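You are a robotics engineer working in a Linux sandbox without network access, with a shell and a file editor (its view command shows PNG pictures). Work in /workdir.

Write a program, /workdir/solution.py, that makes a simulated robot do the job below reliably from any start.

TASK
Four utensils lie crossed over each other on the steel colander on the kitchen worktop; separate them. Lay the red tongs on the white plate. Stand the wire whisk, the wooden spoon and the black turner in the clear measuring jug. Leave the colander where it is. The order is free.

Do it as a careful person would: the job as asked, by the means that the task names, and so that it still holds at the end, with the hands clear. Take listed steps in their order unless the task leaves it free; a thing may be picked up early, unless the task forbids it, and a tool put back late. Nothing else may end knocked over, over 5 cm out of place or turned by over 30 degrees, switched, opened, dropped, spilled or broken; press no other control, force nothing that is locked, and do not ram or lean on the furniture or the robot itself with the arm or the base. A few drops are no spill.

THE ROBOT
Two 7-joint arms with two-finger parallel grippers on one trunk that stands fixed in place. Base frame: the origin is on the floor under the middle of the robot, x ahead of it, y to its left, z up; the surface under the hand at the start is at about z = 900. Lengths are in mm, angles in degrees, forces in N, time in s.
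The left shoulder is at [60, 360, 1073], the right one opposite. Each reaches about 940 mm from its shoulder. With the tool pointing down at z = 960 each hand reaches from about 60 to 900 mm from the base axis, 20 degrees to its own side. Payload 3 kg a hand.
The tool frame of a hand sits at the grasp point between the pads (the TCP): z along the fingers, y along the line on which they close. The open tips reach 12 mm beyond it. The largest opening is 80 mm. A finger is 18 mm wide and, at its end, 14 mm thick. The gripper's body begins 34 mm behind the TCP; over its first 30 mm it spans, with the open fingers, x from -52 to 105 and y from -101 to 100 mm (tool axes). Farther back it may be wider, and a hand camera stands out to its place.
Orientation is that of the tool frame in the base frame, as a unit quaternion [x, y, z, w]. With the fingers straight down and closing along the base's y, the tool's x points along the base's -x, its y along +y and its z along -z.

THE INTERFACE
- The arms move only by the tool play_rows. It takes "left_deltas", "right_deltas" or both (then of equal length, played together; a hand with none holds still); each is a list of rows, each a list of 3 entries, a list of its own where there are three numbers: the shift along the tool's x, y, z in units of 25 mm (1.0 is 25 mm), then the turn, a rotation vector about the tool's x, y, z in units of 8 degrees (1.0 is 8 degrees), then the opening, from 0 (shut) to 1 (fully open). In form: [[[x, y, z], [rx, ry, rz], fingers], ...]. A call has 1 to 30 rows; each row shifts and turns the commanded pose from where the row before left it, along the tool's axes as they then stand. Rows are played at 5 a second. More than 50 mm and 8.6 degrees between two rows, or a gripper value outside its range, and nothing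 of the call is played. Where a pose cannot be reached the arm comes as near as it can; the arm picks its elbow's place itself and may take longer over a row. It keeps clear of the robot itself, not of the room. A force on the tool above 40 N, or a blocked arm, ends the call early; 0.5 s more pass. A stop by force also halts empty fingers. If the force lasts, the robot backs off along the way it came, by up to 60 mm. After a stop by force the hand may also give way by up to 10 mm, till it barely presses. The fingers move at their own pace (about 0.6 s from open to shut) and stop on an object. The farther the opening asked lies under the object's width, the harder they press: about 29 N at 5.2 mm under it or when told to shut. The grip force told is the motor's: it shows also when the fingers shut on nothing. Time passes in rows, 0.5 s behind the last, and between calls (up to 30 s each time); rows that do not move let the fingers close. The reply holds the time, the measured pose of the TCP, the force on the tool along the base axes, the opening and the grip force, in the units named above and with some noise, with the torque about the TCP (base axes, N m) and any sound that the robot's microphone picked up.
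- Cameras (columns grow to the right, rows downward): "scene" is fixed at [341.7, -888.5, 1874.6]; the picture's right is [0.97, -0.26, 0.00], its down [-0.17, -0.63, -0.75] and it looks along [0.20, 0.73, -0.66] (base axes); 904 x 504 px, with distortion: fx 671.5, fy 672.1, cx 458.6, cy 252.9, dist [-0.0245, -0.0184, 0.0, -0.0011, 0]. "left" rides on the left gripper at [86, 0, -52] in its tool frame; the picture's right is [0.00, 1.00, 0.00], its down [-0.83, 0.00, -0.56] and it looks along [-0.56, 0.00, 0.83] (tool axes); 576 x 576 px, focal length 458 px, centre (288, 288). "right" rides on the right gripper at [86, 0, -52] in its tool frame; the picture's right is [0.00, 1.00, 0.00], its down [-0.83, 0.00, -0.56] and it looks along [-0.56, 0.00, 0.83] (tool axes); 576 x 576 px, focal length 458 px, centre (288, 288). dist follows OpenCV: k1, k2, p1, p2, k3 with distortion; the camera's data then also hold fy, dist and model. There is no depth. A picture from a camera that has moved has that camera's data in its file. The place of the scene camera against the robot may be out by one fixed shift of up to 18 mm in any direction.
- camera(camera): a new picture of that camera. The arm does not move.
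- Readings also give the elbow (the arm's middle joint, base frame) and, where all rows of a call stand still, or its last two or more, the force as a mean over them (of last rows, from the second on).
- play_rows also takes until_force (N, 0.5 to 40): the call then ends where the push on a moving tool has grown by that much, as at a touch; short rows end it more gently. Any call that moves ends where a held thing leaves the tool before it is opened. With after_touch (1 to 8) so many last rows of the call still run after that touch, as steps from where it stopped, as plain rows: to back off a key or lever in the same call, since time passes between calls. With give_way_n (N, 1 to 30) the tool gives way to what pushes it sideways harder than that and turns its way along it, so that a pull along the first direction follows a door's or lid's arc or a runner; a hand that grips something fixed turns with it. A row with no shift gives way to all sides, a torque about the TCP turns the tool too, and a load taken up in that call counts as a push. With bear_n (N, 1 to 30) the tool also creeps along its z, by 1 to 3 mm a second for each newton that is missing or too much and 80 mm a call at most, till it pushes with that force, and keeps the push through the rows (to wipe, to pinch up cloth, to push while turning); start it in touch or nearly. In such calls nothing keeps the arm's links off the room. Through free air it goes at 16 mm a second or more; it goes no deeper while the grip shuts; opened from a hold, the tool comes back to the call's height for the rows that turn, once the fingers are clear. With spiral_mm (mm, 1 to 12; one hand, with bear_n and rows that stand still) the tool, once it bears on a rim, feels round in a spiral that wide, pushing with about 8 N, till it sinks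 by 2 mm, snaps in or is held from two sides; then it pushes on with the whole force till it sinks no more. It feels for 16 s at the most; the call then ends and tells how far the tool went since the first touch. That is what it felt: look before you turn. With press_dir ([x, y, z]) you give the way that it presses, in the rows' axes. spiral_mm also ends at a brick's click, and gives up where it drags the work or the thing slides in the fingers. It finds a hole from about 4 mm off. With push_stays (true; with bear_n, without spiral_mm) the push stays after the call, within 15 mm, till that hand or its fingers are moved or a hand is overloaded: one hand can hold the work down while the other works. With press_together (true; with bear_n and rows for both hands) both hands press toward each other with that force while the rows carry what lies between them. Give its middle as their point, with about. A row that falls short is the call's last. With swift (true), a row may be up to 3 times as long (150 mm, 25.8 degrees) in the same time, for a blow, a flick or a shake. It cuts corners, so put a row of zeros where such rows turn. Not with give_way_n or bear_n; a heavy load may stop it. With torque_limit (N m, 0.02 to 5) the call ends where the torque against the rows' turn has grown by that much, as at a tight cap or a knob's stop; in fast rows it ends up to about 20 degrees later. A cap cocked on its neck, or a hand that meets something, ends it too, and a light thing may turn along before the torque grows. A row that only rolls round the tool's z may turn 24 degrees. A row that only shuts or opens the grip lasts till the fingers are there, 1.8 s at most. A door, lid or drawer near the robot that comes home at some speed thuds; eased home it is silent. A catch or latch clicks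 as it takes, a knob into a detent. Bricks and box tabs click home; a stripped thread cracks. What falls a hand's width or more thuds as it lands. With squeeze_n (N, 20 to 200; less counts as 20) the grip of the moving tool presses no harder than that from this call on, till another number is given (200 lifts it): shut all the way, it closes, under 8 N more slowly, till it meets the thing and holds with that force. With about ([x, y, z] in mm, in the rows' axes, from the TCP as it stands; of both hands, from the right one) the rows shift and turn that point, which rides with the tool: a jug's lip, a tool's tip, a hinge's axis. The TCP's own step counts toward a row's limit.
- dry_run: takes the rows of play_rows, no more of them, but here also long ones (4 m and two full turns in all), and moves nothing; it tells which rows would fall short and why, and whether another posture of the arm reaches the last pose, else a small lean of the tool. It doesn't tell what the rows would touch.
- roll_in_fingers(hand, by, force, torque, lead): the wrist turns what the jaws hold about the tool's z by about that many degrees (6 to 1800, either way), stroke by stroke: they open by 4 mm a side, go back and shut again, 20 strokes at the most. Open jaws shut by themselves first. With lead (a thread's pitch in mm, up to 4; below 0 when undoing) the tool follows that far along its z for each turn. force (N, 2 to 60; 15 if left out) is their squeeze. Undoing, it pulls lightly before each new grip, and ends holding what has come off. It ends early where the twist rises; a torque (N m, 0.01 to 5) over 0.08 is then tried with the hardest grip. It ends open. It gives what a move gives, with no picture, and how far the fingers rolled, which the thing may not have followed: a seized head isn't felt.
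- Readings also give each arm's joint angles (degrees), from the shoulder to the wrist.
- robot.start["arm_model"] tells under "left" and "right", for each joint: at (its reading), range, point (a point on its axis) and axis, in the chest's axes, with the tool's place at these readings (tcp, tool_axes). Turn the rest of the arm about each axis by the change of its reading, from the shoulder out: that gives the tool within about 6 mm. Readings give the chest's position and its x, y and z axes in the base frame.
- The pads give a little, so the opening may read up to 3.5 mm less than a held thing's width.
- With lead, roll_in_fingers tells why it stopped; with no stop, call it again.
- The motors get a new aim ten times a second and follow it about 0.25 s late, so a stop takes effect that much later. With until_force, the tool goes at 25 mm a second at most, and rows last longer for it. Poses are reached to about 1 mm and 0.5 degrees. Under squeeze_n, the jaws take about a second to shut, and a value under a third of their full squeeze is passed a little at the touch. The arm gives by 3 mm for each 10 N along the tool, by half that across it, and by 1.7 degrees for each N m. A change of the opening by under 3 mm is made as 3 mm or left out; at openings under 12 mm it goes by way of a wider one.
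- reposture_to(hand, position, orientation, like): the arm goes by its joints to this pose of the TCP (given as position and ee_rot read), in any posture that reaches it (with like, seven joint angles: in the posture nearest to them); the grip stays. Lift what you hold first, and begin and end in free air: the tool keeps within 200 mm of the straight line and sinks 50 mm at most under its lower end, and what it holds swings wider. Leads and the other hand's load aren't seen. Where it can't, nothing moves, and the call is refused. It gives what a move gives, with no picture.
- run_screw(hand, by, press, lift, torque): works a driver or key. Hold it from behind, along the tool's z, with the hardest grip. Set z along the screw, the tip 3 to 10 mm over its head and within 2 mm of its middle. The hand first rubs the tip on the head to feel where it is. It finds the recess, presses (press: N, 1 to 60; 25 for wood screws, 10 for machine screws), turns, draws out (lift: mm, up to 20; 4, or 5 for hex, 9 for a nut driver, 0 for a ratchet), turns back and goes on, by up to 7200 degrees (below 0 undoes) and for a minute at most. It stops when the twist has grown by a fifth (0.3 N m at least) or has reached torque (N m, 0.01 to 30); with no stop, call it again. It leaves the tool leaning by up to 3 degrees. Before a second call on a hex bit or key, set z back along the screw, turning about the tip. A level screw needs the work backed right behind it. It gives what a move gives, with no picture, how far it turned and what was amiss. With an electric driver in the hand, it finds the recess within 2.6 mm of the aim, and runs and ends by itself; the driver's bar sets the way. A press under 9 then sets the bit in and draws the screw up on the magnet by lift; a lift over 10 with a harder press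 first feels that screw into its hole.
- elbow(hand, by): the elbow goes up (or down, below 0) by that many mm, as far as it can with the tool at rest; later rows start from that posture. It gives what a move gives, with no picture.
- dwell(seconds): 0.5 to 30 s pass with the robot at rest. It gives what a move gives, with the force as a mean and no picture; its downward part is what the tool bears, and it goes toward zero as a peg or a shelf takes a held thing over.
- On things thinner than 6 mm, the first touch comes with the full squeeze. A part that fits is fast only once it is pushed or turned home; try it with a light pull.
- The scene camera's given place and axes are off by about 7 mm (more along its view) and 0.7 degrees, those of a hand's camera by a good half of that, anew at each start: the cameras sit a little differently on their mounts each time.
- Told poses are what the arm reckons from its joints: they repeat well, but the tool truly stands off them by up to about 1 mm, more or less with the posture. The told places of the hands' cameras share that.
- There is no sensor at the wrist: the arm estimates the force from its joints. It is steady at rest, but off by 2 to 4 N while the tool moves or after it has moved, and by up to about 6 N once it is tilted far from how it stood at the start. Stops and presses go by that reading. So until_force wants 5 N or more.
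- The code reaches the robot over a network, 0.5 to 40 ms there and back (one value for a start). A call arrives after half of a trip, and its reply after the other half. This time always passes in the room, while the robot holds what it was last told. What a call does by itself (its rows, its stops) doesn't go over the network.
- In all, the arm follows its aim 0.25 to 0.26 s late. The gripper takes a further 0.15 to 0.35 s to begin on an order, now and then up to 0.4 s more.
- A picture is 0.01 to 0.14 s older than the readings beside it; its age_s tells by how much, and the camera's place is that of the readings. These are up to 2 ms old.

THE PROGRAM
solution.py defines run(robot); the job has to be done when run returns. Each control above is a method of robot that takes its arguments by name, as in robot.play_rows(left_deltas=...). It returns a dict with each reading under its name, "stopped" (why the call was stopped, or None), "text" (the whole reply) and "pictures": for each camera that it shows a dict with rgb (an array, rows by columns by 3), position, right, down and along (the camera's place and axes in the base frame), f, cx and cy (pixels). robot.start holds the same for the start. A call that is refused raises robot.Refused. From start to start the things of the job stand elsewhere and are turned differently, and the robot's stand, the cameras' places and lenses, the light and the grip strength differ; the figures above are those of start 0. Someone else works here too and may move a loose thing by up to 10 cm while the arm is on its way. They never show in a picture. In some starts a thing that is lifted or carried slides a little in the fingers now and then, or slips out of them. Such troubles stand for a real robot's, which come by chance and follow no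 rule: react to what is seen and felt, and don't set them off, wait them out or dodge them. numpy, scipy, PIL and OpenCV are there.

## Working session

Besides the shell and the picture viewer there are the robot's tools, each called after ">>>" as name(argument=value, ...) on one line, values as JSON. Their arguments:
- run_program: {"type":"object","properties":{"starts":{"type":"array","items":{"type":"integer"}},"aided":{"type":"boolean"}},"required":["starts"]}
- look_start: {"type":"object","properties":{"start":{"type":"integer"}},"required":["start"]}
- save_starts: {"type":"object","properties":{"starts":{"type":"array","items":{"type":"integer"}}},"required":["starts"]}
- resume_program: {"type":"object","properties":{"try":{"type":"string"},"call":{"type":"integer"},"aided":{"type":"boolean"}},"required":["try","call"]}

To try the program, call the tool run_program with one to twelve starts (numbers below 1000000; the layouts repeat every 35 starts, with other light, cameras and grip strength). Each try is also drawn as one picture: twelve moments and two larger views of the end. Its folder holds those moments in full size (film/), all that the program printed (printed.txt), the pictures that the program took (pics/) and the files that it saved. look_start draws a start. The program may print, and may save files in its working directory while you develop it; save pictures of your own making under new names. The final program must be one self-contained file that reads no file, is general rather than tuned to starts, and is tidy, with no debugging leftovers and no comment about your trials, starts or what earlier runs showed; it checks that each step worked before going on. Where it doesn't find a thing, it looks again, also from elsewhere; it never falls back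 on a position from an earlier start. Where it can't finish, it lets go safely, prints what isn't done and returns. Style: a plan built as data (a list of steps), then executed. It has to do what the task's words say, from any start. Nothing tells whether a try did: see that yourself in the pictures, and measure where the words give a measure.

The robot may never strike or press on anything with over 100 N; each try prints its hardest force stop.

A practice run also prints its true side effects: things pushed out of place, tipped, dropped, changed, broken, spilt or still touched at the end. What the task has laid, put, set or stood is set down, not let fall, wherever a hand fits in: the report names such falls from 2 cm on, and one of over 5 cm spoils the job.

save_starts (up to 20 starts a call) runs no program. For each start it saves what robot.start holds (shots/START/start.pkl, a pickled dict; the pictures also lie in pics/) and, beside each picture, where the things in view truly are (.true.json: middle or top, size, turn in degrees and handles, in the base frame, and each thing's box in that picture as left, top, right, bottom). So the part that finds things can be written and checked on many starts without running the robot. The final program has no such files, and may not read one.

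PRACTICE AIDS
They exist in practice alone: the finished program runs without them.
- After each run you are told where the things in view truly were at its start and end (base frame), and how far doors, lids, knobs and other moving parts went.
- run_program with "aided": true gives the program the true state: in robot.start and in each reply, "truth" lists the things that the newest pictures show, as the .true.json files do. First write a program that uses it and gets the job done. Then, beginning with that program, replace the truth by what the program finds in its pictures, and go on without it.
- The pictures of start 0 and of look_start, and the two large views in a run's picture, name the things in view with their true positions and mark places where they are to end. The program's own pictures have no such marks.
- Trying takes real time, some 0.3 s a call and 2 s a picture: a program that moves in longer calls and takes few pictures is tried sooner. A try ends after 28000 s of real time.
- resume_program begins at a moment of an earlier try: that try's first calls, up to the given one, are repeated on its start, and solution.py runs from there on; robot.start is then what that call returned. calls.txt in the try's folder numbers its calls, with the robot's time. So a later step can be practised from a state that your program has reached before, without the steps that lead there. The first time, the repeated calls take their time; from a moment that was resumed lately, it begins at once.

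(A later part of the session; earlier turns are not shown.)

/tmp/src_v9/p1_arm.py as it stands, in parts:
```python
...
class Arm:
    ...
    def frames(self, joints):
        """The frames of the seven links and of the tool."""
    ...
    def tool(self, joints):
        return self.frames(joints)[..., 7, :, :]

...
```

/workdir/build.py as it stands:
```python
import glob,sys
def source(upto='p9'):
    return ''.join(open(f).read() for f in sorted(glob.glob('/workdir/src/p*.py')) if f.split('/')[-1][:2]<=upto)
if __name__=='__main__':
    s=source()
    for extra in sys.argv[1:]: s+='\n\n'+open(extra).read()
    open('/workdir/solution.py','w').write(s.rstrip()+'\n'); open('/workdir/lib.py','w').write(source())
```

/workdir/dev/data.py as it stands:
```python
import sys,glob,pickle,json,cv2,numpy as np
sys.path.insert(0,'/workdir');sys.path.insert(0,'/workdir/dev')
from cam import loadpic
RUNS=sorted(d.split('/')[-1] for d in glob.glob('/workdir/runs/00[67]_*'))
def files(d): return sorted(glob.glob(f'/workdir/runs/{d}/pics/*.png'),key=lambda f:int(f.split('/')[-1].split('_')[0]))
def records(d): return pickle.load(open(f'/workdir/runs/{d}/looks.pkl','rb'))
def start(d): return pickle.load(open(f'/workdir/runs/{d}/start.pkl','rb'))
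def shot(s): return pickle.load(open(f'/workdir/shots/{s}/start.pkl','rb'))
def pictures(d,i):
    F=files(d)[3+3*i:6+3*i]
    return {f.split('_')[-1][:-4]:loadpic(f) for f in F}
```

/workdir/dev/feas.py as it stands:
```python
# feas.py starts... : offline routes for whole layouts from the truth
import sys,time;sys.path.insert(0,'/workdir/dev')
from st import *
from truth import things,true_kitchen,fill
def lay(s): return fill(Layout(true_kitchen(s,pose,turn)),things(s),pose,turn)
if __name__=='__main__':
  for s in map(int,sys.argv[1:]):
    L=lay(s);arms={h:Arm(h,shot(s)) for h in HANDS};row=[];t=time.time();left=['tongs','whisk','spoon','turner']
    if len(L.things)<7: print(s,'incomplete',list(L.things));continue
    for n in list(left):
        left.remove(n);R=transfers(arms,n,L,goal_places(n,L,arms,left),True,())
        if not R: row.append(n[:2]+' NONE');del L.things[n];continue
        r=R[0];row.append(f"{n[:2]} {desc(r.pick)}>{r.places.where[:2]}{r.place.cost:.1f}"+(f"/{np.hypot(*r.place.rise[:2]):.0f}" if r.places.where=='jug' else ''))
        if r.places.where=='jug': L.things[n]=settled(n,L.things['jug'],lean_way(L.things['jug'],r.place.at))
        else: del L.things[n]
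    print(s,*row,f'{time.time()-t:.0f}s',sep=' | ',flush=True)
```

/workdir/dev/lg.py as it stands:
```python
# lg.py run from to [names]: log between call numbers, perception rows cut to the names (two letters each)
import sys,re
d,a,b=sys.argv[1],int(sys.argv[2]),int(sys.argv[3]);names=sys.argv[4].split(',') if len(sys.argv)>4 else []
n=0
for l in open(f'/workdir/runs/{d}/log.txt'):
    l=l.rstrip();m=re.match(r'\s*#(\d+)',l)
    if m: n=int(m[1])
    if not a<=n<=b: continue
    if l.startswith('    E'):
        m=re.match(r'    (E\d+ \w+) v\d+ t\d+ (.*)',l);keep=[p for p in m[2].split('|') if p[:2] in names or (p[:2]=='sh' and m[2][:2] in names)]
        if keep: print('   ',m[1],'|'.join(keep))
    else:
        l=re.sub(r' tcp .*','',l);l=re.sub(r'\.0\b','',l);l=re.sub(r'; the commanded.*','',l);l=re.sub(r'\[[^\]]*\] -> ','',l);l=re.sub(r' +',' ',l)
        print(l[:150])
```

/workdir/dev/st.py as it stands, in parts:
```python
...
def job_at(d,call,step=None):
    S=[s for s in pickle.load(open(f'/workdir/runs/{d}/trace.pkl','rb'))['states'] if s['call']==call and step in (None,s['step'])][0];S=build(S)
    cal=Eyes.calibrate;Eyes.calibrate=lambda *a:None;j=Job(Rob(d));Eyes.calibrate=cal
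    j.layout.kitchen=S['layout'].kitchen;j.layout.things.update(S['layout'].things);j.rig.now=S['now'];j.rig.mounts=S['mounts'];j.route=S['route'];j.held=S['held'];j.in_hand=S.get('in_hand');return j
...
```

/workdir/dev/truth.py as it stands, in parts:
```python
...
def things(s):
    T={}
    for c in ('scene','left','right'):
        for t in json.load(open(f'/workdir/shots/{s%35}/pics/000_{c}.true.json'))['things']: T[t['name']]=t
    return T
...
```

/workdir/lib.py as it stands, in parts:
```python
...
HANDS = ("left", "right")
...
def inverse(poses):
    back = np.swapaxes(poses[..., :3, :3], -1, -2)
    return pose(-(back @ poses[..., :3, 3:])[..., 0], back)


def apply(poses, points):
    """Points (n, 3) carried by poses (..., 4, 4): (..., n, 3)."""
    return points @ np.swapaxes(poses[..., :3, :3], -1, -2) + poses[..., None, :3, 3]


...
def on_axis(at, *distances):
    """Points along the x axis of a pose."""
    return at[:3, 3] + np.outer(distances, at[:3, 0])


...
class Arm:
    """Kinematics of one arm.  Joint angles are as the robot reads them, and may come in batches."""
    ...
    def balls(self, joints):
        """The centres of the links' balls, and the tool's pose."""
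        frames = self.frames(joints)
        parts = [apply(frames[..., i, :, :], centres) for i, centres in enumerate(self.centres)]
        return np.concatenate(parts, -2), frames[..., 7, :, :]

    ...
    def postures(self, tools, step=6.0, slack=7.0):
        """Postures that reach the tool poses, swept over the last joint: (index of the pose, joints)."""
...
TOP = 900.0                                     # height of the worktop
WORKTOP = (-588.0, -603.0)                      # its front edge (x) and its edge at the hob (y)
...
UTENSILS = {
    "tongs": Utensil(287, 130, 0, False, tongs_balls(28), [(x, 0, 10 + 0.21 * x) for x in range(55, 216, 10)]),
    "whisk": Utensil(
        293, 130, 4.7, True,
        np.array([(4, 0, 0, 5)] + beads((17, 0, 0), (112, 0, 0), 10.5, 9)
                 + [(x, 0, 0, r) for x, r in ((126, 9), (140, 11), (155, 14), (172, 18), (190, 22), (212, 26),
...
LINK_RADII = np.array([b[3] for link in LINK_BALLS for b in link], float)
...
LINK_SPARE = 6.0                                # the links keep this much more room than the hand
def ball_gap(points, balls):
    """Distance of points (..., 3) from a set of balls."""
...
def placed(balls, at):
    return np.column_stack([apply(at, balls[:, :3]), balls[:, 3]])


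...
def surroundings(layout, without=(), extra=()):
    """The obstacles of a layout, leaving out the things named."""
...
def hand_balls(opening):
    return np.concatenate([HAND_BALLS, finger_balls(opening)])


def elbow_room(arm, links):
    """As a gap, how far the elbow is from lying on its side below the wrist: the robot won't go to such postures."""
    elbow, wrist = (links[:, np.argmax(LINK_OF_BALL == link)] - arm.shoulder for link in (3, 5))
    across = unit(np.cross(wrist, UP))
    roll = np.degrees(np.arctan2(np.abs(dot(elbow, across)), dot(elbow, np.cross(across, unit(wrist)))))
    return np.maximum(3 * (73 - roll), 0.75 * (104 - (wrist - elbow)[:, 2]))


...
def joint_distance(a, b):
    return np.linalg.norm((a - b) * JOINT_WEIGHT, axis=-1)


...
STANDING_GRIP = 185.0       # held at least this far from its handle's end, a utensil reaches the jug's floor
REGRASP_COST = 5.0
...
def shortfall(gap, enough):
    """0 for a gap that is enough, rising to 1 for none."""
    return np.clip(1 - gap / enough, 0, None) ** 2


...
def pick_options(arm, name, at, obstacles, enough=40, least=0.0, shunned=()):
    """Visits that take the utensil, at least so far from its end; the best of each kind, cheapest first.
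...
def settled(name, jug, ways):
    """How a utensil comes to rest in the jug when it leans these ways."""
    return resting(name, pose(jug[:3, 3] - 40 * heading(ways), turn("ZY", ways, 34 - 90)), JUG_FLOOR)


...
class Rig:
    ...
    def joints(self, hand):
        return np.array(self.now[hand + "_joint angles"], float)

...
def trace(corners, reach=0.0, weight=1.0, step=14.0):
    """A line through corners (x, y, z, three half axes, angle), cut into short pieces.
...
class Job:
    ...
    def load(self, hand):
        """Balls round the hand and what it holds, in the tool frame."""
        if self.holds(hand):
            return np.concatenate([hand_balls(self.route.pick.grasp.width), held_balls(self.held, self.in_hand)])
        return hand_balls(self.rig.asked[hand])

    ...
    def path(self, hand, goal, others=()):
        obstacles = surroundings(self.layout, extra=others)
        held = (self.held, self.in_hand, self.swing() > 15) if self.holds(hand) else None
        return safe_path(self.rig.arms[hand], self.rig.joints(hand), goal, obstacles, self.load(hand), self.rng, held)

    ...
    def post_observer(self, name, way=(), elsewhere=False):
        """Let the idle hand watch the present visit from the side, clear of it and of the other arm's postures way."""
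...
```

```bash
cd /workdir && python3 build.py && export OMP_NUM_THREADS=1 OPENBLAS_NUM_THREADS=1 && cat > /tmp/h2.py <<'E'
import sys;sys.path.insert(0,'/workdir/dev')
from feas import *
def hind(name,other,layout,arms,later):
    ways=np.arange(0,360,15.0)
    standing=apply(settled(name,layout.things["jug"],ways),UTENSILS[name].balls[:,:3]);radii=UTENSILS[name].balls@(0.07,0,0,1)
    obstacles=surroundings(layout,(name,*later));options=[]
    for arm in arms.values():
        for least,extra in ((STANDING_GRIP,0),(0,REGRASP_COST/2)):
            for visit in pick_options(arm,other,layout.things[other],obstacles,15,least):
                links,tools=arm.balls(np.array([visit.entry,visit.exit]))
                body=[np.column_stack([part,LINK_RADII+LINK_SPARE]) for part in links]+[placed(hand_balls(50),tool) for tool in (*tools,visit.tool)]
                gap=(ball_gap(standing,np.concatenate(body))-radii).min(1)
                options.append(visit.cost+extra+8*shortfall(np.maximum(gap,-10),45))
    return np.min(options,0) if options else None
def one(s):
    L=lay(s);arms={h:Arm(h,shot(s)) for h in HANDS};row=[]
    for name,other in (('whisk','spoon'),('whisk','turner'),('spoon','turner'),('turner','spoon')):
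        c=hind(name,other,L,arms,['tongs','whisk','spoon','turner'])
        row.append(f'{name[:2]}>{other[:2]} '+('NONE' if c is None else ' '.join(f'{x:4.1f}' for x in np.percentile(c,[0,50,75,100]))))
    return f'{s:2d} '+' | '.join(row)
from multiprocessing import Pool
with Pool(2) as p:
    for r in p.imap(one,range(35)): print(r,flush=True)
E
python3 /tmp/h2.py; python3 - <<'E'
import pickle,sys;sys.path.insert(0,'/workdir')
from lib import *
T=pickle.load(open('/workdir/runs/025_start64/trace.pkl','rb'))['events']
for i in (72,76,84):
    for at,s,sh,q in T[i]['found']['whisk']: print(i,round(s,2),apply(inverse(T[i]['kitchen']),on_axis(at,0,140,283)).round().ravel())
print(WORKTOP,TOP)
E
```

```text
 0 wh>sp  0.2  0.2  0.3  0.4 | wh>tu  0.3  0.4  0.9  1.4 | sp>tu  0.3  0.4  0.9  1.4 | tu>sp  0.2  0.3  0.4  0.4
 1 wh>sp  0.1  0.5  3.1 12.1 | wh>tu  0.2  0.2  0.5  6.5 | sp>tu  0.2  0.2  0.5  4.9 | tu>sp  0.1  0.8  3.6 12.1
 2 wh>sp  0.1  0.2  0.9  7.2 | wh>tu  3.0  4.6  7.8 14.9 | sp>tu  3.0  4.6  7.6 14.9 | tu>sp  0.1  0.3  2.3  7.3
 3 wh>sp  0.2  0.2  0.8  5.7 | wh>tu  0.5  0.7  1.7  4.3 | sp>tu  0.5  0.8  1.9  4.3 | tu>sp  0.2  0.7  2.6 12.2
 4 wh>sp  0.3  0.4  0.4  1.1 | wh>tu  0.3  0.6  0.9  3.5 | sp>tu  0.3  0.6  1.0  4.2 | tu>sp  0.3  0.4  0.8  5.3
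 5 wh>sp  0.1  0.1  1.5  7.4 | wh>tu  0.9  0.9  1.0  4.2 | sp>tu  0.9  0.9  1.0  4.1 | tu>sp  0.1  0.2  2.1 12.0
 6 wh>sp  0.2  0.2  0.5  5.4 | wh>tu  0.3  0.5  1.2  4.1 | sp>tu  0.3  0.5  1.3  4.0 | tu>sp  0.2  0.3  0.9 12.1
 7 wh>sp  0.1  0.1  0.9  7.7 | wh>tu  0.2  0.2  0.2  3.6 | sp>tu  0.2  0.2  0.2  3.3 | tu>sp  0.1  0.4  1.8 12.1
 8 wh>sp  0.1  0.1  1.6 12.1 | wh>tu  0.2  0.2  0.5  3.6 | sp>tu  0.2  0.2  0.6  3.6 | tu>sp  0.1  0.6  3.0 12.1
 9 wh>sp  0.1  0.2  2.8 12.1 | wh>tu  0.2  0.2  0.2  2.9 | sp>tu  0.2  0.2  0.2  2.8 | tu>sp  0.1  0.2  2.9 12.1
10 wh>sp  0.1  0.1  1.4 12.1 | wh>tu  0.2  0.2  0.5  3.4 | sp>tu  0.2  0.2  0.6  3.4 | tu>sp  0.1  0.6  3.2 12.1
11 wh>sp  0.1  0.1  0.4  7.6 | wh>tu  0.2  0.2  0.2  2.3 | sp>tu  0.2  0.2  0.2  2.1 | tu>sp  0.1  0.1  1.8 12.1
12 wh>sp  0.2  0.2  0.3  3.5 | wh>tu  0.3  0.9  1.1  5.4 | sp>tu  0.3  0.8  1.0  4.7 | tu>sp  0.2  0.2  0.4  7.7
13 wh>sp  0.1  0.1  1.4 12.1 | wh>tu  0.2  0.2  0.5  3.4 | sp>tu  0.2  0.2  0.6  3.4 | tu>sp  0.1  0.6  3.2 12.1
14 wh>sp  0.1  0.1  0.3  4.8 | wh>tu  0.2  0.2  0.2  1.5 | sp>tu  0.2  0.2  0.2  1.1 | tu>sp  0.1  0.1  1.0 10.7
15 wh>sp  0.1  0.3  3.3 12.1 | wh>tu  0.2  0.2  0.5  5.1 | sp>tu  0.2  0.2  0.5  4.3 | tu>sp  0.1  0.7  4.0 12.1
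16 wh>sp  0.1  0.3  2.8 12.1 | wh>tu  0.2  0.2  0.4  4.9 | sp>tu  0.2  0.2  0.3  4.1 | tu>sp  0.1  0.8  4.5 12.1
17 wh>sp  0.1  0.1  0.7  7.1 | wh>tu  0.2  0.2  0.2  1.5 | sp>tu  0.2  0.2  0.2  1.3 | tu>sp  0.1  0.1  1.3 12.1
18 wh>sp  0.1  0.2  0.9 12.1 | wh>tu  0.4  0.4  0.4  0.4 | sp>tu  0.4  0.4  0.4  0.4 | tu>sp  0.1  0.2  2.4 12.1
19 wh>sp  0.1  0.1  1.3 12.1 | wh>tu  0.2  0.2  0.3  4.6 | sp>tu  0.2  0.2  0.3  4.3 | tu>sp  0.1  0.2  3.9 12.1
20 wh>sp  0.1  0.2  2.8 12.1 | wh>tu  0.2  0.2  0.3  3.8 | sp>tu  0.2  0.2  0.3  3.6 | tu>sp  0.1  0.1  2.4 12.1
21 wh>sp  0.2  0.2  0.3  1.5 | wh>tu  0.5  0.5  0.5  0.5 | sp>tu  0.5  0.5  0.5  0.5 | tu>sp  0.2  0.2  0.9  4.9
22 wh>sp  0.2  0.4  0.7  3.0 | wh>tu  5.8 13.0 17.8 17.8 | sp>tu  5.8 11.9 17.8 17.8 | tu>sp  0.2  0.5  0.8  5.2
23 wh>sp  0.1  0.1  0.5  3.8 | wh>tu  0.2  0.2  0.2  1.9 | sp>tu  0.2  0.2  0.2  1.6 | tu>sp  0.1  0.2  1.1 11.6
24 wh>sp  0.1  0.1  3.6 12.0 | wh>tu  0.5  0.5  0.9  6.6 | sp>tu  0.5  0.5  0.8  5.8 | tu>sp  0.1  0.1  3.5 12.0
25 wh>sp  0.3  0.4  0.4  3.6 | wh>tu  0.3  0.8  1.0  1.8 | sp>tu  0.3  1.0  1.0  2.5 | tu>sp  0.3  0.4  1.4  7.3
26 wh>sp  0.1  0.1  0.3  0.7 | wh>tu  0.2  0.2  0.2  0.3 | sp>tu  0.2  0.2  0.2  0.3 | tu>sp  0.1  0.1  0.7  6.1
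27 wh>sp  4.4  4.4  4.4  4.5 | wh>tu  0.6  0.6  0.6  0.6 | sp>tu  0.6  0.6  0.6  0.6 | tu>sp  4.4  4.4  4.8  8.9
28 wh>sp  0.2  0.2  0.7  5.9 | wh>tu  0.3  0.7  1.5  4.8 | sp>tu  0.3  0.9  1.5  5.5 | tu>sp  0.2  0.4  2.5 12.2
29 wh>sp  1.2  1.2  2.5  2.9 | wh>tu  1.0  1.2  3.0  3.8 | sp>tu  1.0  1.2  3.0  4.2 | tu>sp  1.2  1.2  3.1  4.2
30 wh>sp  0.2  1.2  2.7  7.7 | wh>tu  0.3  0.4  1.3  4.2 | sp>tu  0.3  0.5  1.4  4.4 | tu>sp  0.2  2.2  3.5 12.2
31 wh>sp  0.1  0.1  0.7  7.1 | wh>tu  0.2  0.2  0.2  1.5 | sp>tu  0.2  0.2  0.2  1.3 | tu>sp  0.1  0.1  1.3 12.1
32 wh>sp  0.1  0.1  1.3 12.1 | wh>tu  0.2  0.2  0.2  4.4 | sp>tu  0.2  0.2  0.2  3.9 | tu>sp  0.1  0.1  2.3 12.1
33 wh>sp  0.2  0.2  0.2  0.4 | wh>tu  0.3  0.3  0.5  0.9 | sp>tu  0.3  0.3  0.5  1.1 | tu>sp  0.2  0.2  0.4  0.4
34 wh>sp  0.8  2.7  8.1 12.8 | wh>tu  0.5  0.5  2.1 12.4 | sp>tu  0.5  0.5  2.0 11.8 | tu>sp  0.8  4.7 12.8 12.8
72 0.46 [-459. -374.  913. -495. -313. 1034. -532. -251. 1158.]
72 0.52 [-474. -376.  908. -500. -314. 1031. -526. -252. 1157.]
72 0.74 [-109. -540. 1035. -248. -521. 1035. -389. -503. 1035.]
72 0.52 [-474. -376.  908. -500. -314. 1031. -526. -252. 1157.]
72 0.3 [-473.  -32.  960. -334.  -31.  943. -192.  -31.  925.]
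72 1.59 [-444. -614.  904. -304. -616.  905. -161. -618.  905.]
72 1.21 [-419. -690.  888. -318. -618.  952. -214. -543. 1016.]
72 1.5 [-183. -616.  896. -322. -614.  915. -463. -612.  934.]
72 1.5 [-183. -617.  896. -322. -614.  915. -463. -612.  934.]
76 0.74 [-421. -612.  901. -282. -613.  917. -140. -615.  934.]
76 0.81 [-421. -612.  901. -282. -613.  917. -140. -615.  934.]
76 0.58 [ -81. -464. 1060. -107. -330. 1029. -134. -193.  998.]
76 0.55 [-477. -315.  908. -505. -302. 1044. -532. -289. 1184.]
76 0.51 [-484. -296.  910. -505. -165.  954. -527.  -31.  999.]
76 0.81 [-421. -612.  901. -282. -613.  917. -140. -615.  934.]
76 0.53 [ -51. -391. 1014.  -55. -259.  967.  -60. -125.  919.]
76 0.81 [-421. -612.  901. -282. -613.  917. -140. -615.  934.]
76 0.73 [-143. -617.  909. -282. -613.  922. -425. -608.  934.]
84 -0.1 [-468. -302.  909. -511. -174.  950. -554.  -44.  991.]
84 0.53 [-375. -133.  927. -511. -114.  954. -650.  -95.  982.]
84 0.62 [ -52. -446. 1035. -137. -335. 1042. -223. -221. 1049.]
84 0.47 [-457. -353.  905. -497. -308. 1031. -538. -263. 1160.]
84 0.58 [-393. -192.  932. -521. -134.  927. -651.  -76.  923.]
84 0.52 [ -12. -365.  960.  -31. -227.  943.  -50.  -87.  925.]
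84 0.54 [ -77. -384. 1009.  -76. -251.  965.  -75. -115.  919.]
84 0.56 [ -11. -397.  974.  -41. -263.  949.  -71. -125.  924.]
84 0.47 [-105. -260. 1024.  -84. -397. 1041.  -62. -538. 1059.]
(-588.0, -603.0) 900.0
```

```bash
cd /workdir && python3 dev/lg.py 025_start22 66 137 wh | grep -v inhand | cut -c1-170; grep -E "^ *(9[0-9]|10[0-3])[ :.]" runs/025_start22/calls.txt | cut -c1-330; ls runs/025_start22
```

```text
#67 t139 grip whisk
#70 t148 lift whisk
 #72 t151 play_rows moved turner [918, -10, 1032] z [1020, 1045] yaw -94
    E13 fin wh e6,18 q57/1.5|shift UNSURE h3 [-102.   -2.  104.   28.    1.  -15.]
    E14 fin wh e5,19 q59/2.4|shift UNSURE h1 [-102.   -0.  102.   28.    0.  -18.]
 #81 t165 play_rows moved spoon [826, -1, 1032] z [1023, 1041] yaw -96
    E16 fin wh e9,19 q61/1.5|shift UNSURE h3 [-134.   -6.   24.   29.   -0.    0.]
    E17 fin wh e7,22 q61/2.5|shift UNSURE h3 [-135.   -4.   24.   30.    0.   -1.]
    E19 fin wh e6,21 q55/1.6|shift h2 [-3.  2. -2.  1. -0. -1.]
 TROUBLE the right arm was stopped: its elbow went another way than planned
 width 47.6 of 58
#97 t184 find_vessels
#100 t184 choose_place whisk
 route l251p-30r20:2.7 jug 3.1 cpu 6 [ 0. 28. 160.]
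#100 t184 put whisk
    E21 fin wh e13,20 q53/1.0|shift h10 [ 4.  4. -2. -1. -1. -3.]
    E22 fin wh e7,19 q55/1.9|shift h3 [11. -3.  2. -4.  0. -0.]
    E24 fin wh e3,17 q49/1.6|shift h2 [ 7.  1.  3. -3.  0.  2.]
    E25 fin wh e5,19 q53/2.5|shift h1 [ 6.  1.  1. -2.  1.  0.]
    E27 fin wh e22,23 q55/1.3|shift UNSURE h16 [ 19. -12.   1.  -2.   2.   0.]
    E28 fin wh e4,20 q58/2.2|shift h2 [ 0.  1.  0. -0. -0.  0.]
 #133 t242 play_rows moved whisk [616, -109, 1029] z [888, 1169] yaw 60
    E30 fol wh e9,21 m89 q10/1.8>36/1.9
#137 t244 inspect whisk
    E31 fol wh e9,22 q35/2.6>39/2.6
90 176.4 s camera
91 176.5 s camera
92 176.6 s camera
93 179.7 s reposture_to
94 180.9 s reposture_to
95 182.2 s reposture_to
96 183.0 s reposture_to
97 184.5 s reposture_to
98 184.5 s camera
99 184.6 s camera
100 184.6 s camera
101 194.5 s reposture_to
102 195.9 s reposture_to
103 197.3 s reposture_to
calls.txt
film
film.png
log.txt
pics
printed.txt
solution.py
start.pkl
trace.pkl
```

```bash
cd /workdir && export OMP_NUM_THREADS=1 OPENBLAS_NUM_THREADS=1 && cat > /tmp/h3.py <<'E'
import sys;sys.path.insert(0,'/workdir/dev')
from st import *
d='025_start22'
T=pickle.load(open(f'/workdir/runs/{d}/trace.pkl','rb'))
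for e in T['events']:
    if 88<=e['call']<=112: print(e['call'],e['now']['right_joint angles'],e['now']['right_elbow'],e['now']['right_position'])
j=job_at(d,97);arm=j.rig.arms['right'];q=j.rig.joints('right');print(q,j.rig.now['right_elbow'],arm.frames(q)[3][:3,3],j.rig.tool('right')[:3,3],elbow_room(arm,arm.balls(q[None])[0]))
print(arm.low,arm.high)
E
python3 /tmp/h3.py; cat src/p1_arm.py | sed -n 25,126p
```

```text
88 [-21.0, -5.4, 8.9, 128.8, 114.9, 73.9, 40.8] [112.0, -366.0, 1395.0] [658.1, -324.9, 1233.0]
88 [-21.0, -5.4, 8.9, 128.8, 114.9, 73.9, 40.8] [112.0, -366.0, 1395.0] [658.1, -324.9, 1233.0]
92 [-21.0, -5.5, 8.9, 128.8, 114.8, 73.9, 41.0] [112.0, -366.0, 1395.0] [658.3, -324.6, 1233.7]
100 [-12.8, 49.9, 21.5, 52.1, 75.0, 88.3, 75.8] [351.2, -395.1, 1217.9] [821.7, -178.6, 1221.1]
[-12.8  49.9  21.5  52.1  75.   88.3  75.8] [351.2, -395.1, 1217.9] [ 350.7 -395.  1217.8] [ 821.7 -178.6 1221.1] [170.1]
[-164.  -99. -164.    6. -164.  -33. -209.] [164.  99. 164. 174. 164. 179. 119.]
    + beads((-40, 0, -66), (-40, 0, -92), 20, 2) + [(90, 0, -56, 25)] + beads((68, 0, -70), (42, 0, -88), 13, 3))


def finger_balls(opening):
    side = [(x, y, 9, 3) for x in (-6.5, 6.5) for y in (2.5, 11.5)]
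    side += [(x, y, z, r) for x in (-3, 3) for y, z, r in ((7, 4, 8), (8, -6, 9), (12, -18, 11), (15, -29, 12))]
    return np.array([(x, s * (opening / 2 + y), z, r) for s in (-1, 1) for x, y, z, r in side])


class Arm:
    """Kinematics of one arm.  Joint angles are as the robot reads them, and may come in batches."""

    def __init__(self, hand, start):
        model = start["arm_model"][hand]
        self.hand = hand
        self.sense = JOINT_SENSE[hand]
        self.shoulder = np.add(start["chest position"], model["point"][0])
        self.low, self.high = np.array(model["range"], float).T
        side = -1 if hand == "left" else 1
        self.centres = [np.array(link)[:, :3] * ((1, 1, side) if i % 2 else (1, side, 1))
                        for i, link in enumerate(LINK_BALLS)]

    def frames(self, joints):
        """The frames of the seven links and of the tool."""
        q = np.radians(np.asarray(joints, float) * self.sense + JOINT_ZERO)
        cos, sin = np.cos(q), np.sin(q)
        out = np.empty(q.shape[:-1] + (8, 4, 4))
        last = pose(self.shoulder)
        for i, (offset, length, twist) in enumerate(LINKS):
            step = np.zeros(q.shape[:-1] + (4, 4))
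            across, along = (2, 1) if twist else (1, 2)
            step[..., 0, 0], step[..., 0, 1], step[..., 0, 3], step[..., 3, 3] = cos[..., i], -sin[..., i], offset, 1
            step[..., across, 0], step[..., across, 1] = (twist or 1) * sin[..., i], (twist or 1) * cos[..., i]
            step[..., along, 2], step[..., along, 3] = -twist or 1, (-twist or 1) * length
            last = out[..., i, :, :] = last @ step
        out[..., 7, :, :] = last @ FLANGE
        return out

    def tool(self, joints):
        return self.frames(joints)[..., 7, :, :]

    def balls(self, joints):
        """The centres of the links' balls, and the tool's pose."""
        frames = self.frames(joints)
        parts = [apply(frames[..., i, :, :], centres) for i, centres in enumerate(self.centres)]
        return np.concatenate(parts, -2), frames[..., 7, :, :]

    def slack(self, joints):
        """How far the nearest joint is from its stop."""
        return np.minimum(joints - self.low, self.high - joints).min(-1)

    def postures(self, tools, step=6.0, slack=7.0):
        """Postures that reach the tool poses, swept over the last joint: (index of the pose, joints)."""
        index, last = grid(np.arange(len(tools)), np.arange(self.low[6] + slack, self.high[6] - slack, step))
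        flange = (tools @ inverse(FLANGE))[index]
        q7 = np.radians(last * self.sense[6])[:, None]
        x6, y6 = np.cos(q7) * flange[:, :3, 0] - np.sin(q7) * flange[:, :3, 1], -flange[:, :3, 2]
        reach = flange[:, :3, 3] - WRIST_OFFSET * x6 - self.shoulder
        l1, l2 = np.hypot(UPPER_ARM, ELBOW_OFFSET), np.hypot(FOREARM, ELBOW_OFFSET)
        stretched = np.arctan2(ELBOW_OFFSET, UPPER_ARM) + np.arctan2(ELBOW_OFFSET, FOREARM)
        found = []
        with np.errstate(invalid="ignore"):
            q4 = -stretched - np.arccos((dot(reach, reach) - l1 ** 2 - l2 ** 2) / (2 * l1 * l2))
            s4, c4 = np.sin(q4)[:, None], np.cos(q4)[:, None]
            side = UPPER_ARM * s4 + ELBOW_OFFSET * (c4 - 1)
            ahead = UPPER_ARM * c4 - ELBOW_OFFSET * s4 + FOREARM
            rx, ry = dot(reach, x6), dot(reach, y6)
            for wrist in (1, -1):
                q6 = np.arctan2(rx, ry) + wrist * np.arccos(ahead[:, 0] / np.hypot(rx, ry))
                s6, c6 = np.sin(q6)[:, None], np.cos(q6)[:, None]
                y4, x5 = s6 * x6 + c6 * y6, c6 * x6 - s6 * y6
                x4 = (reach - ahead * y4) / side
                z4 = np.cross(x4, y4)
                q5 = np.arctan2(-dot(x5, z4), dot(x5, x4))
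                x3, z3 = c4 * x4 - s4 * y4, s4 * x4 + c4 * y4
                for k in (1, -1):
                    q = np.stack([np.arctan2(k * z3[:, 1], k * z3[:, 0]), k * np.arccos(z3[:, 2]),
                                  np.arctan2(-k * z4[:, 2], -k * x3[:, 2]), q4, q5, q6, q7[:, 0]], -1)
                    q = ((np.degrees(q) - JOINT_ZERO) * self.sense - self.low) % 360 + self.low
                    good = (self.slack(q) >= slack) & (q[:, 3] > np.degrees(stretched) + slack)
                    found.append((index[good], q[good]))
        return np.concatenate([f[0] for f in found]), np.concatenate([f[1] for f in found])

    def follow(self, joints, tools):
        """The posture that the least joint motion gives for nearby tool poses, and whether it gets there."""
        q = np.array(joints, float)
        for _ in range(10):
            frames = self.frames(q)
            tool = frames[..., 7, :, :]
            twist = np.cross(tool[..., :3, :3], tools[..., :3, :3], axis=-2).sum(-1) / 2
            error = np.concatenate([(tools[..., :3, 3] - tool[..., :3, 3]) / 300, twist], -1)
            if np.abs(error).max(initial=0) < 3e-4:
                break
            axes = frames[..., :7, :3, 2] * self.sense[:, None]
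            lever = (tool[..., None, :3, 3] - frames[..., :7, :3, 3]) / 300
            jac = np.concatenate([np.cross(axes, lever), axes], -1)
            gram = np.swapaxes(jac, -1, -2) @ jac + 1e-3 * np.eye(6)
            change = np.degrees(jac @ np.linalg.solve(gram, error[..., None]))[..., 0]
            change /= np.maximum(np.abs(change).max(-1, keepdims=True) / 12, 1)
            q = np.clip(q + change, self.low + 1, self.high - 1)
        return q, np.abs(error).max(-1) < 4e-3
```

```bash
cd /workdir && export OMP_NUM_THREADS=1 OPENBLAS_NUM_THREADS=1 && cat > /tmp/h3.py <<'E'
import sys;sys.path.insert(0,'/workdir/dev')
from st import *
d='025_start22'
T=pickle.load(open(f'/workdir/runs/{d}/trace.pkl','rb'))
e=[e for e in T['events'] if e['call']==92][-1]
j=job_at(d,97);arm=j.rig.arms['right'];got=j.rig.joints('right');tool=j.rig.tool('right')
idx,Q=arm.postures(tool[None],step=5.0,slack=6.0)
for q in Q: 
    if abs(q[0])<100 and q[1]>0: print(q,arm.frames(q)[3][:3,3],elbow_room(arm,arm.balls(q[None])[0]))
j.rig.now=e['now'];j.visit=j.route.pick
def swing(hand,corners,stride):
    for a,b in zip(corners,corners[1:]):
        for q in np.linspace(a,b,int(joint_distance(a,b)/stride)+2)[1:]: print('plan',q,arm.frames(q)[3][:3,3],arm.tool(q)[:3,3],elbow_room(arm,arm.balls(q[None])[0]))
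j.rig.swing=swing;j.check_move=lambda *a:None
try: j.post_observer('whisk',[j.rig.joints('left')],elsewhere=True)
except Trouble as t: print(t)
E
python3 /tmp/h3.py
```

```text
[-18.9  52.4  35.2  52.5  64.6  84.   77. ] [ 351.3 -409.7 1212.2] [137.2]
[-29.1  61.4  62.2  54.2  40.9  75.5  82. ] [ 354.2 -439.9 1190.4] [64.3]
[-32.6  69.3  77.4  55.4  24.7  71.5  87. ] [ 357.8 -454.8 1168.1] [47.]
[-33.7  76.4  88.8  56.   10.7  69.5  92. ] [ 361.8 -461.9 1145.6] [35.9]
[-33.2  83.2  99.   56.1  -2.4  69.   97. ] [ 365.9 -463.  1123.3] [24.7]
[-31.5  89.9 109.4  55.8 -15.7  70.  102. ] [ 370.2 -458.5 1101.1] [13.6]
[ 13.6  52.2 -34.   52.5 115.4 105.4  77. ] [ 354.3 -336.5 1212.8] [140.2]
[ 23.7  60.6 -60.4  54.2 139.1 113.7  82. ] [ 359.4 -307.1 1192.4] [69.8]
[ 27.4  68.  -75.   55.4 155.3 117.5  87. ] [ 364.  -292.3 1171.7] [49.7]
plan [-25.1  10.3  21.3 113.1  97.2  75.8  53.7] [ 192.3 -388.7 1370.3] [ 698.8 -234.2 1189.4] [207.2]
plan [-29.2  26.   33.8  97.5  79.6  77.7  66.3] [ 257.3 -417.5 1326.9] [ 721.2 -175.9 1166.6] [175.7]
plan [-33.2  41.8  46.2  81.8  61.9  79.6  79. ] [ 304.4 -448.9 1270.7] [ 746.5 -166.7 1168.1] [132.5]
plan [-32.   60.7  64.2  59.5  41.8  79.1  90. ] [ 348.1 -452.5 1196.3] [ 793.4 -170.4 1219.3] [66.3]
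plan [-30.8  79.7  82.2  37.1  21.6  78.6 101. ] [ 370.7 -450.  1118.6] [ 864.4 -294.9 1197.9] [50.4]
```

```bash
cd /workdir && sed -n 1,45p src/p0_head.py && sed -n 1,83p src/p2_things.py
```

```text
"""Clear four utensils off a colander: the tongs onto the plate, the others into the measuring jug.

Lengths are in mm and angles in degrees.  Poses are 4 x 4 matrices in the robot's base frame.
"""
from collections import Counter, defaultdict
from dataclasses import dataclass, field, replace
from functools import cache

import cv2
import numpy as np
from scipy.spatial.transform import Rotation

HANDS = ("left", "right")
CAMERAS = (*HANDS, "scene")
OTHER = {"left": "right", "right": "left"}
UP = np.array([0.0, 0.0, 1.0])


class Trouble(Exception):
    """A step did not work out; the message says why."""


class Change(Trouble):
    """Things are not as the plan took them to be, but they are in sight: a new plan is all that it takes."""


# ---------------------------------------------------------------------------------- geometry

def dot(a, b):
    return np.einsum("...i,...i->...", a, b)


def unit(v):
    return v / np.sqrt(dot(v, v) + 1e-18)[..., None]


def heading(angle):
    a = np.radians(angle)
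    return np.stack([np.cos(a), np.sin(a), np.zeros_like(a)], -1)


def turn(axes, *angles):
    """Rotation matrices from Euler angles, which may be arrays."""
    angles = np.stack(np.broadcast_arrays(*angles), -1).astype(float)
    flat = Rotation.from_euler(axes, angles.reshape(-1, len(axes)), degrees=True).as_matrix()

# ---------------------------------------------------------------------------------- the things

TOP = 900.0                                     # height of the worktop
WORKTOP = (-588.0, -603.0)                      # its front edge (x) and its edge at the hob (y)
# Kitchen frame: origin under the corner of the back wall and the side panel, x into the wall, y into the panel.
FURNITURE = np.array([
    [(-610, -3000, 0), (500, 0, TOP)], [(-650, -3000, 0), (500, 0, 885)],         # worktop and hob, knobs below
    [(-4, -3000, 0), (500, 1500, 3000)], [(-3000, -3000, 0), (500, -1500, 3000)],  # walls
    [(-604, -2, 0), (500, 1500, 3000)], [(-658, 18, 0), (500, 1500, 3000)],       # side panel, fridge
    [(-700, 52, 0), (-600, 98, 1300)],                                            # fridge handles
    [(-334, -3000, 1387), (500, 0, 3000)], [(-380, -3000, 1425), (500, 0, 3000)],  # cupboard and hood, microwave
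    [(-450, -3000, 1650), (500, -560, 3000)], [(-3000, -3000, 0), (500, 1500, 760)]], float)
UNSEEN_THINGS = np.array([(-640, -1100, 0), (0, 0, 1100)], float)                 # shunned till they are found
TRUNK = np.array(beads((-20, 0, 1100), (-20, 0, 1600), 110, 6))                   # the robot's own, in the base frame

RIM_RADIUS = 118.0                              # the colander; its ears lie along its own x
COLANDER_WALL = np.array([(0, 922), (48, 922), (82, 946), (103, 980), (111, 1022), (RIM_RADIUS - 2, 1023)], float)
COLANDER_EARS = np.array([b for s in (-1, 1) for b in beads((145 * s, -26, 1021), (145 * s, 26, 1021), 5, 7)
                          + beads((120 * s, -30, 1021), (140 * s, -30, 1021), 5, 3)
                          + beads((120 * s, 30, 1021), (140 * s, 30, 1021), 5, 3)])
COLANDER_BULK = np.array([(*60 * heading(way)[:2], 975, 44) for way in np.arange(0.0, 360, 45)])
UNSEEN_PILE = np.array([(*r * heading(way)[:2], 1050, 45) for r in (50, 115, 180) for way in np.arange(0.0, 360, 20)])
JUG_FOOT, JUG_MOUTH, JUG_FLOOR, JUG_RIM = 49.5, 59.5, 905.0, 1045.0       # its handle lies along its own x
JUG_WALL = np.array([(0, JUG_FLOOR - 2), (JUG_FOOT - 1, JUG_FLOOR - 2), (JUG_MOUTH - 1, JUG_RIM - 2)])
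JUG_HANDLE = np.array(beads((68, 0, 1032), (94, 0, 1028), 11, 3) + beads((96, 0, 1010), (96, 0, 935), 11, 5)
                      + [(-64, 0, 1038, 8)])
PLATE_RADIUS, PLATE_RIM = 115.0, 924.0
PLATE_WALL = np.array([(0, 906), (70, 906), (PLATE_RADIUS - 2, PLATE_RIM - 2)])
VESSELS = {"colander": (COLANDER_WALL, COLANDER_EARS), "jug": (JUG_WALL, JUG_HANDLE), "plate": (PLATE_WALL, None)}


@dataclass
class Utensil:
    """In a utensil's frame x runs from the handle's end to the head, and z is up when it lies flat."""
    length: float
    balance: float          # where its weight acts
    slope: float            # by how much the head stands up on a flat top
    is_round: bool          # whether the fingers may come from any side
    balls: np.ndarray
    grips: list             # places for the fingers: (x, z, width)
    faces: tuple = (0,)     # the turns about x in which it can lie, as far as they differ


def tongs_balls(spread):
    arms = [b for s in (-1, 1) for z in (-5, 5)
            for b in beads((40, 6 * s, z), (226, s * (4 + 0.77 * spread), z), 6, 14)]
    heads = [b for s in (-1, 1) for z in (-7, 7)
             for b in beads((238, s * (4 + 0.82 * spread), z), (278, s * (4 + spread), z), 8, 4)]
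    return np.array([(8, 0, 0, 9), (25, 0, -7, 10), (25, 0, 7, 10)] + arms + heads)


UTENSILS = {
    "tongs": Utensil(287, 130, 0, False, tongs_balls(28), [(x, 0, 10 + 0.21 * x) for x in range(55, 216, 10)]),
    "whisk": Utensil(
        293, 130, 4.7, True,
        np.array([(4, 0, 0, 5)] + beads((17, 0, 0), (112, 0, 0), 10.5, 9)
                 + [(x, 0, 0, r) for x, r in ((126, 9), (140, 11), (155, 14), (172, 18), (190, 22), (212, 26),
                                              (235, 29), (252, 29), (272, 21))]),
        [(x, 0, 20) for x in range(28, 109, 10)]
        + [(x, 0, w) for x, w in ((140, 20), (152, 24), (164, 30), (175, 37), (190, 44), (202, 48), (215, 52),
                                  (230, 56), (240, 58), (250, 58))]),
    "spoon": Utensil(
        299, 165, 0.5, True,
        np.array(beads((6, 0, 0), (214, 0, 0), 6.5, 22)
                 + [(x, y * w, 2, 8) for x, w in ((228, 8), (243, 14), (258, 16), (274, 14), (289, 5))
                    for y in (-1, 0, 1)]),
        [(x, 0, 12) for x in range(21, 205, 10)] + [(258, 1, 48)]),
    "turner": Utensil(
        327, 150, 1.0, False,
        np.array([b for y in (-4, 4) for b in beads((9, y, 0), (117, y, 2), 7.5, 10)]
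                 + beads((128, 0, 4), (190, 0, 6), 5, 8) + beads((199, 0, 5), (226, 0, -2), 5, 4)
                 + [(x, y * w, -5, 6) for x, w in ((238, 20), (252, 32), (270, 32), (288, 32), (305, 32), (321, 30))
                    for y in (-1, -0.5, 0, 0.5, 1)]),
        [(x, 1, 21) for x in range(22, 115, 10)] + [(x, 5, 9.5) for x in range(141, 202, 10)], (0, 180)),
}


@dataclass
class Layout:
    """Where things are known to be."""
    kitchen: np.ndarray = None
    things: dict = field(default_factory=dict)
```

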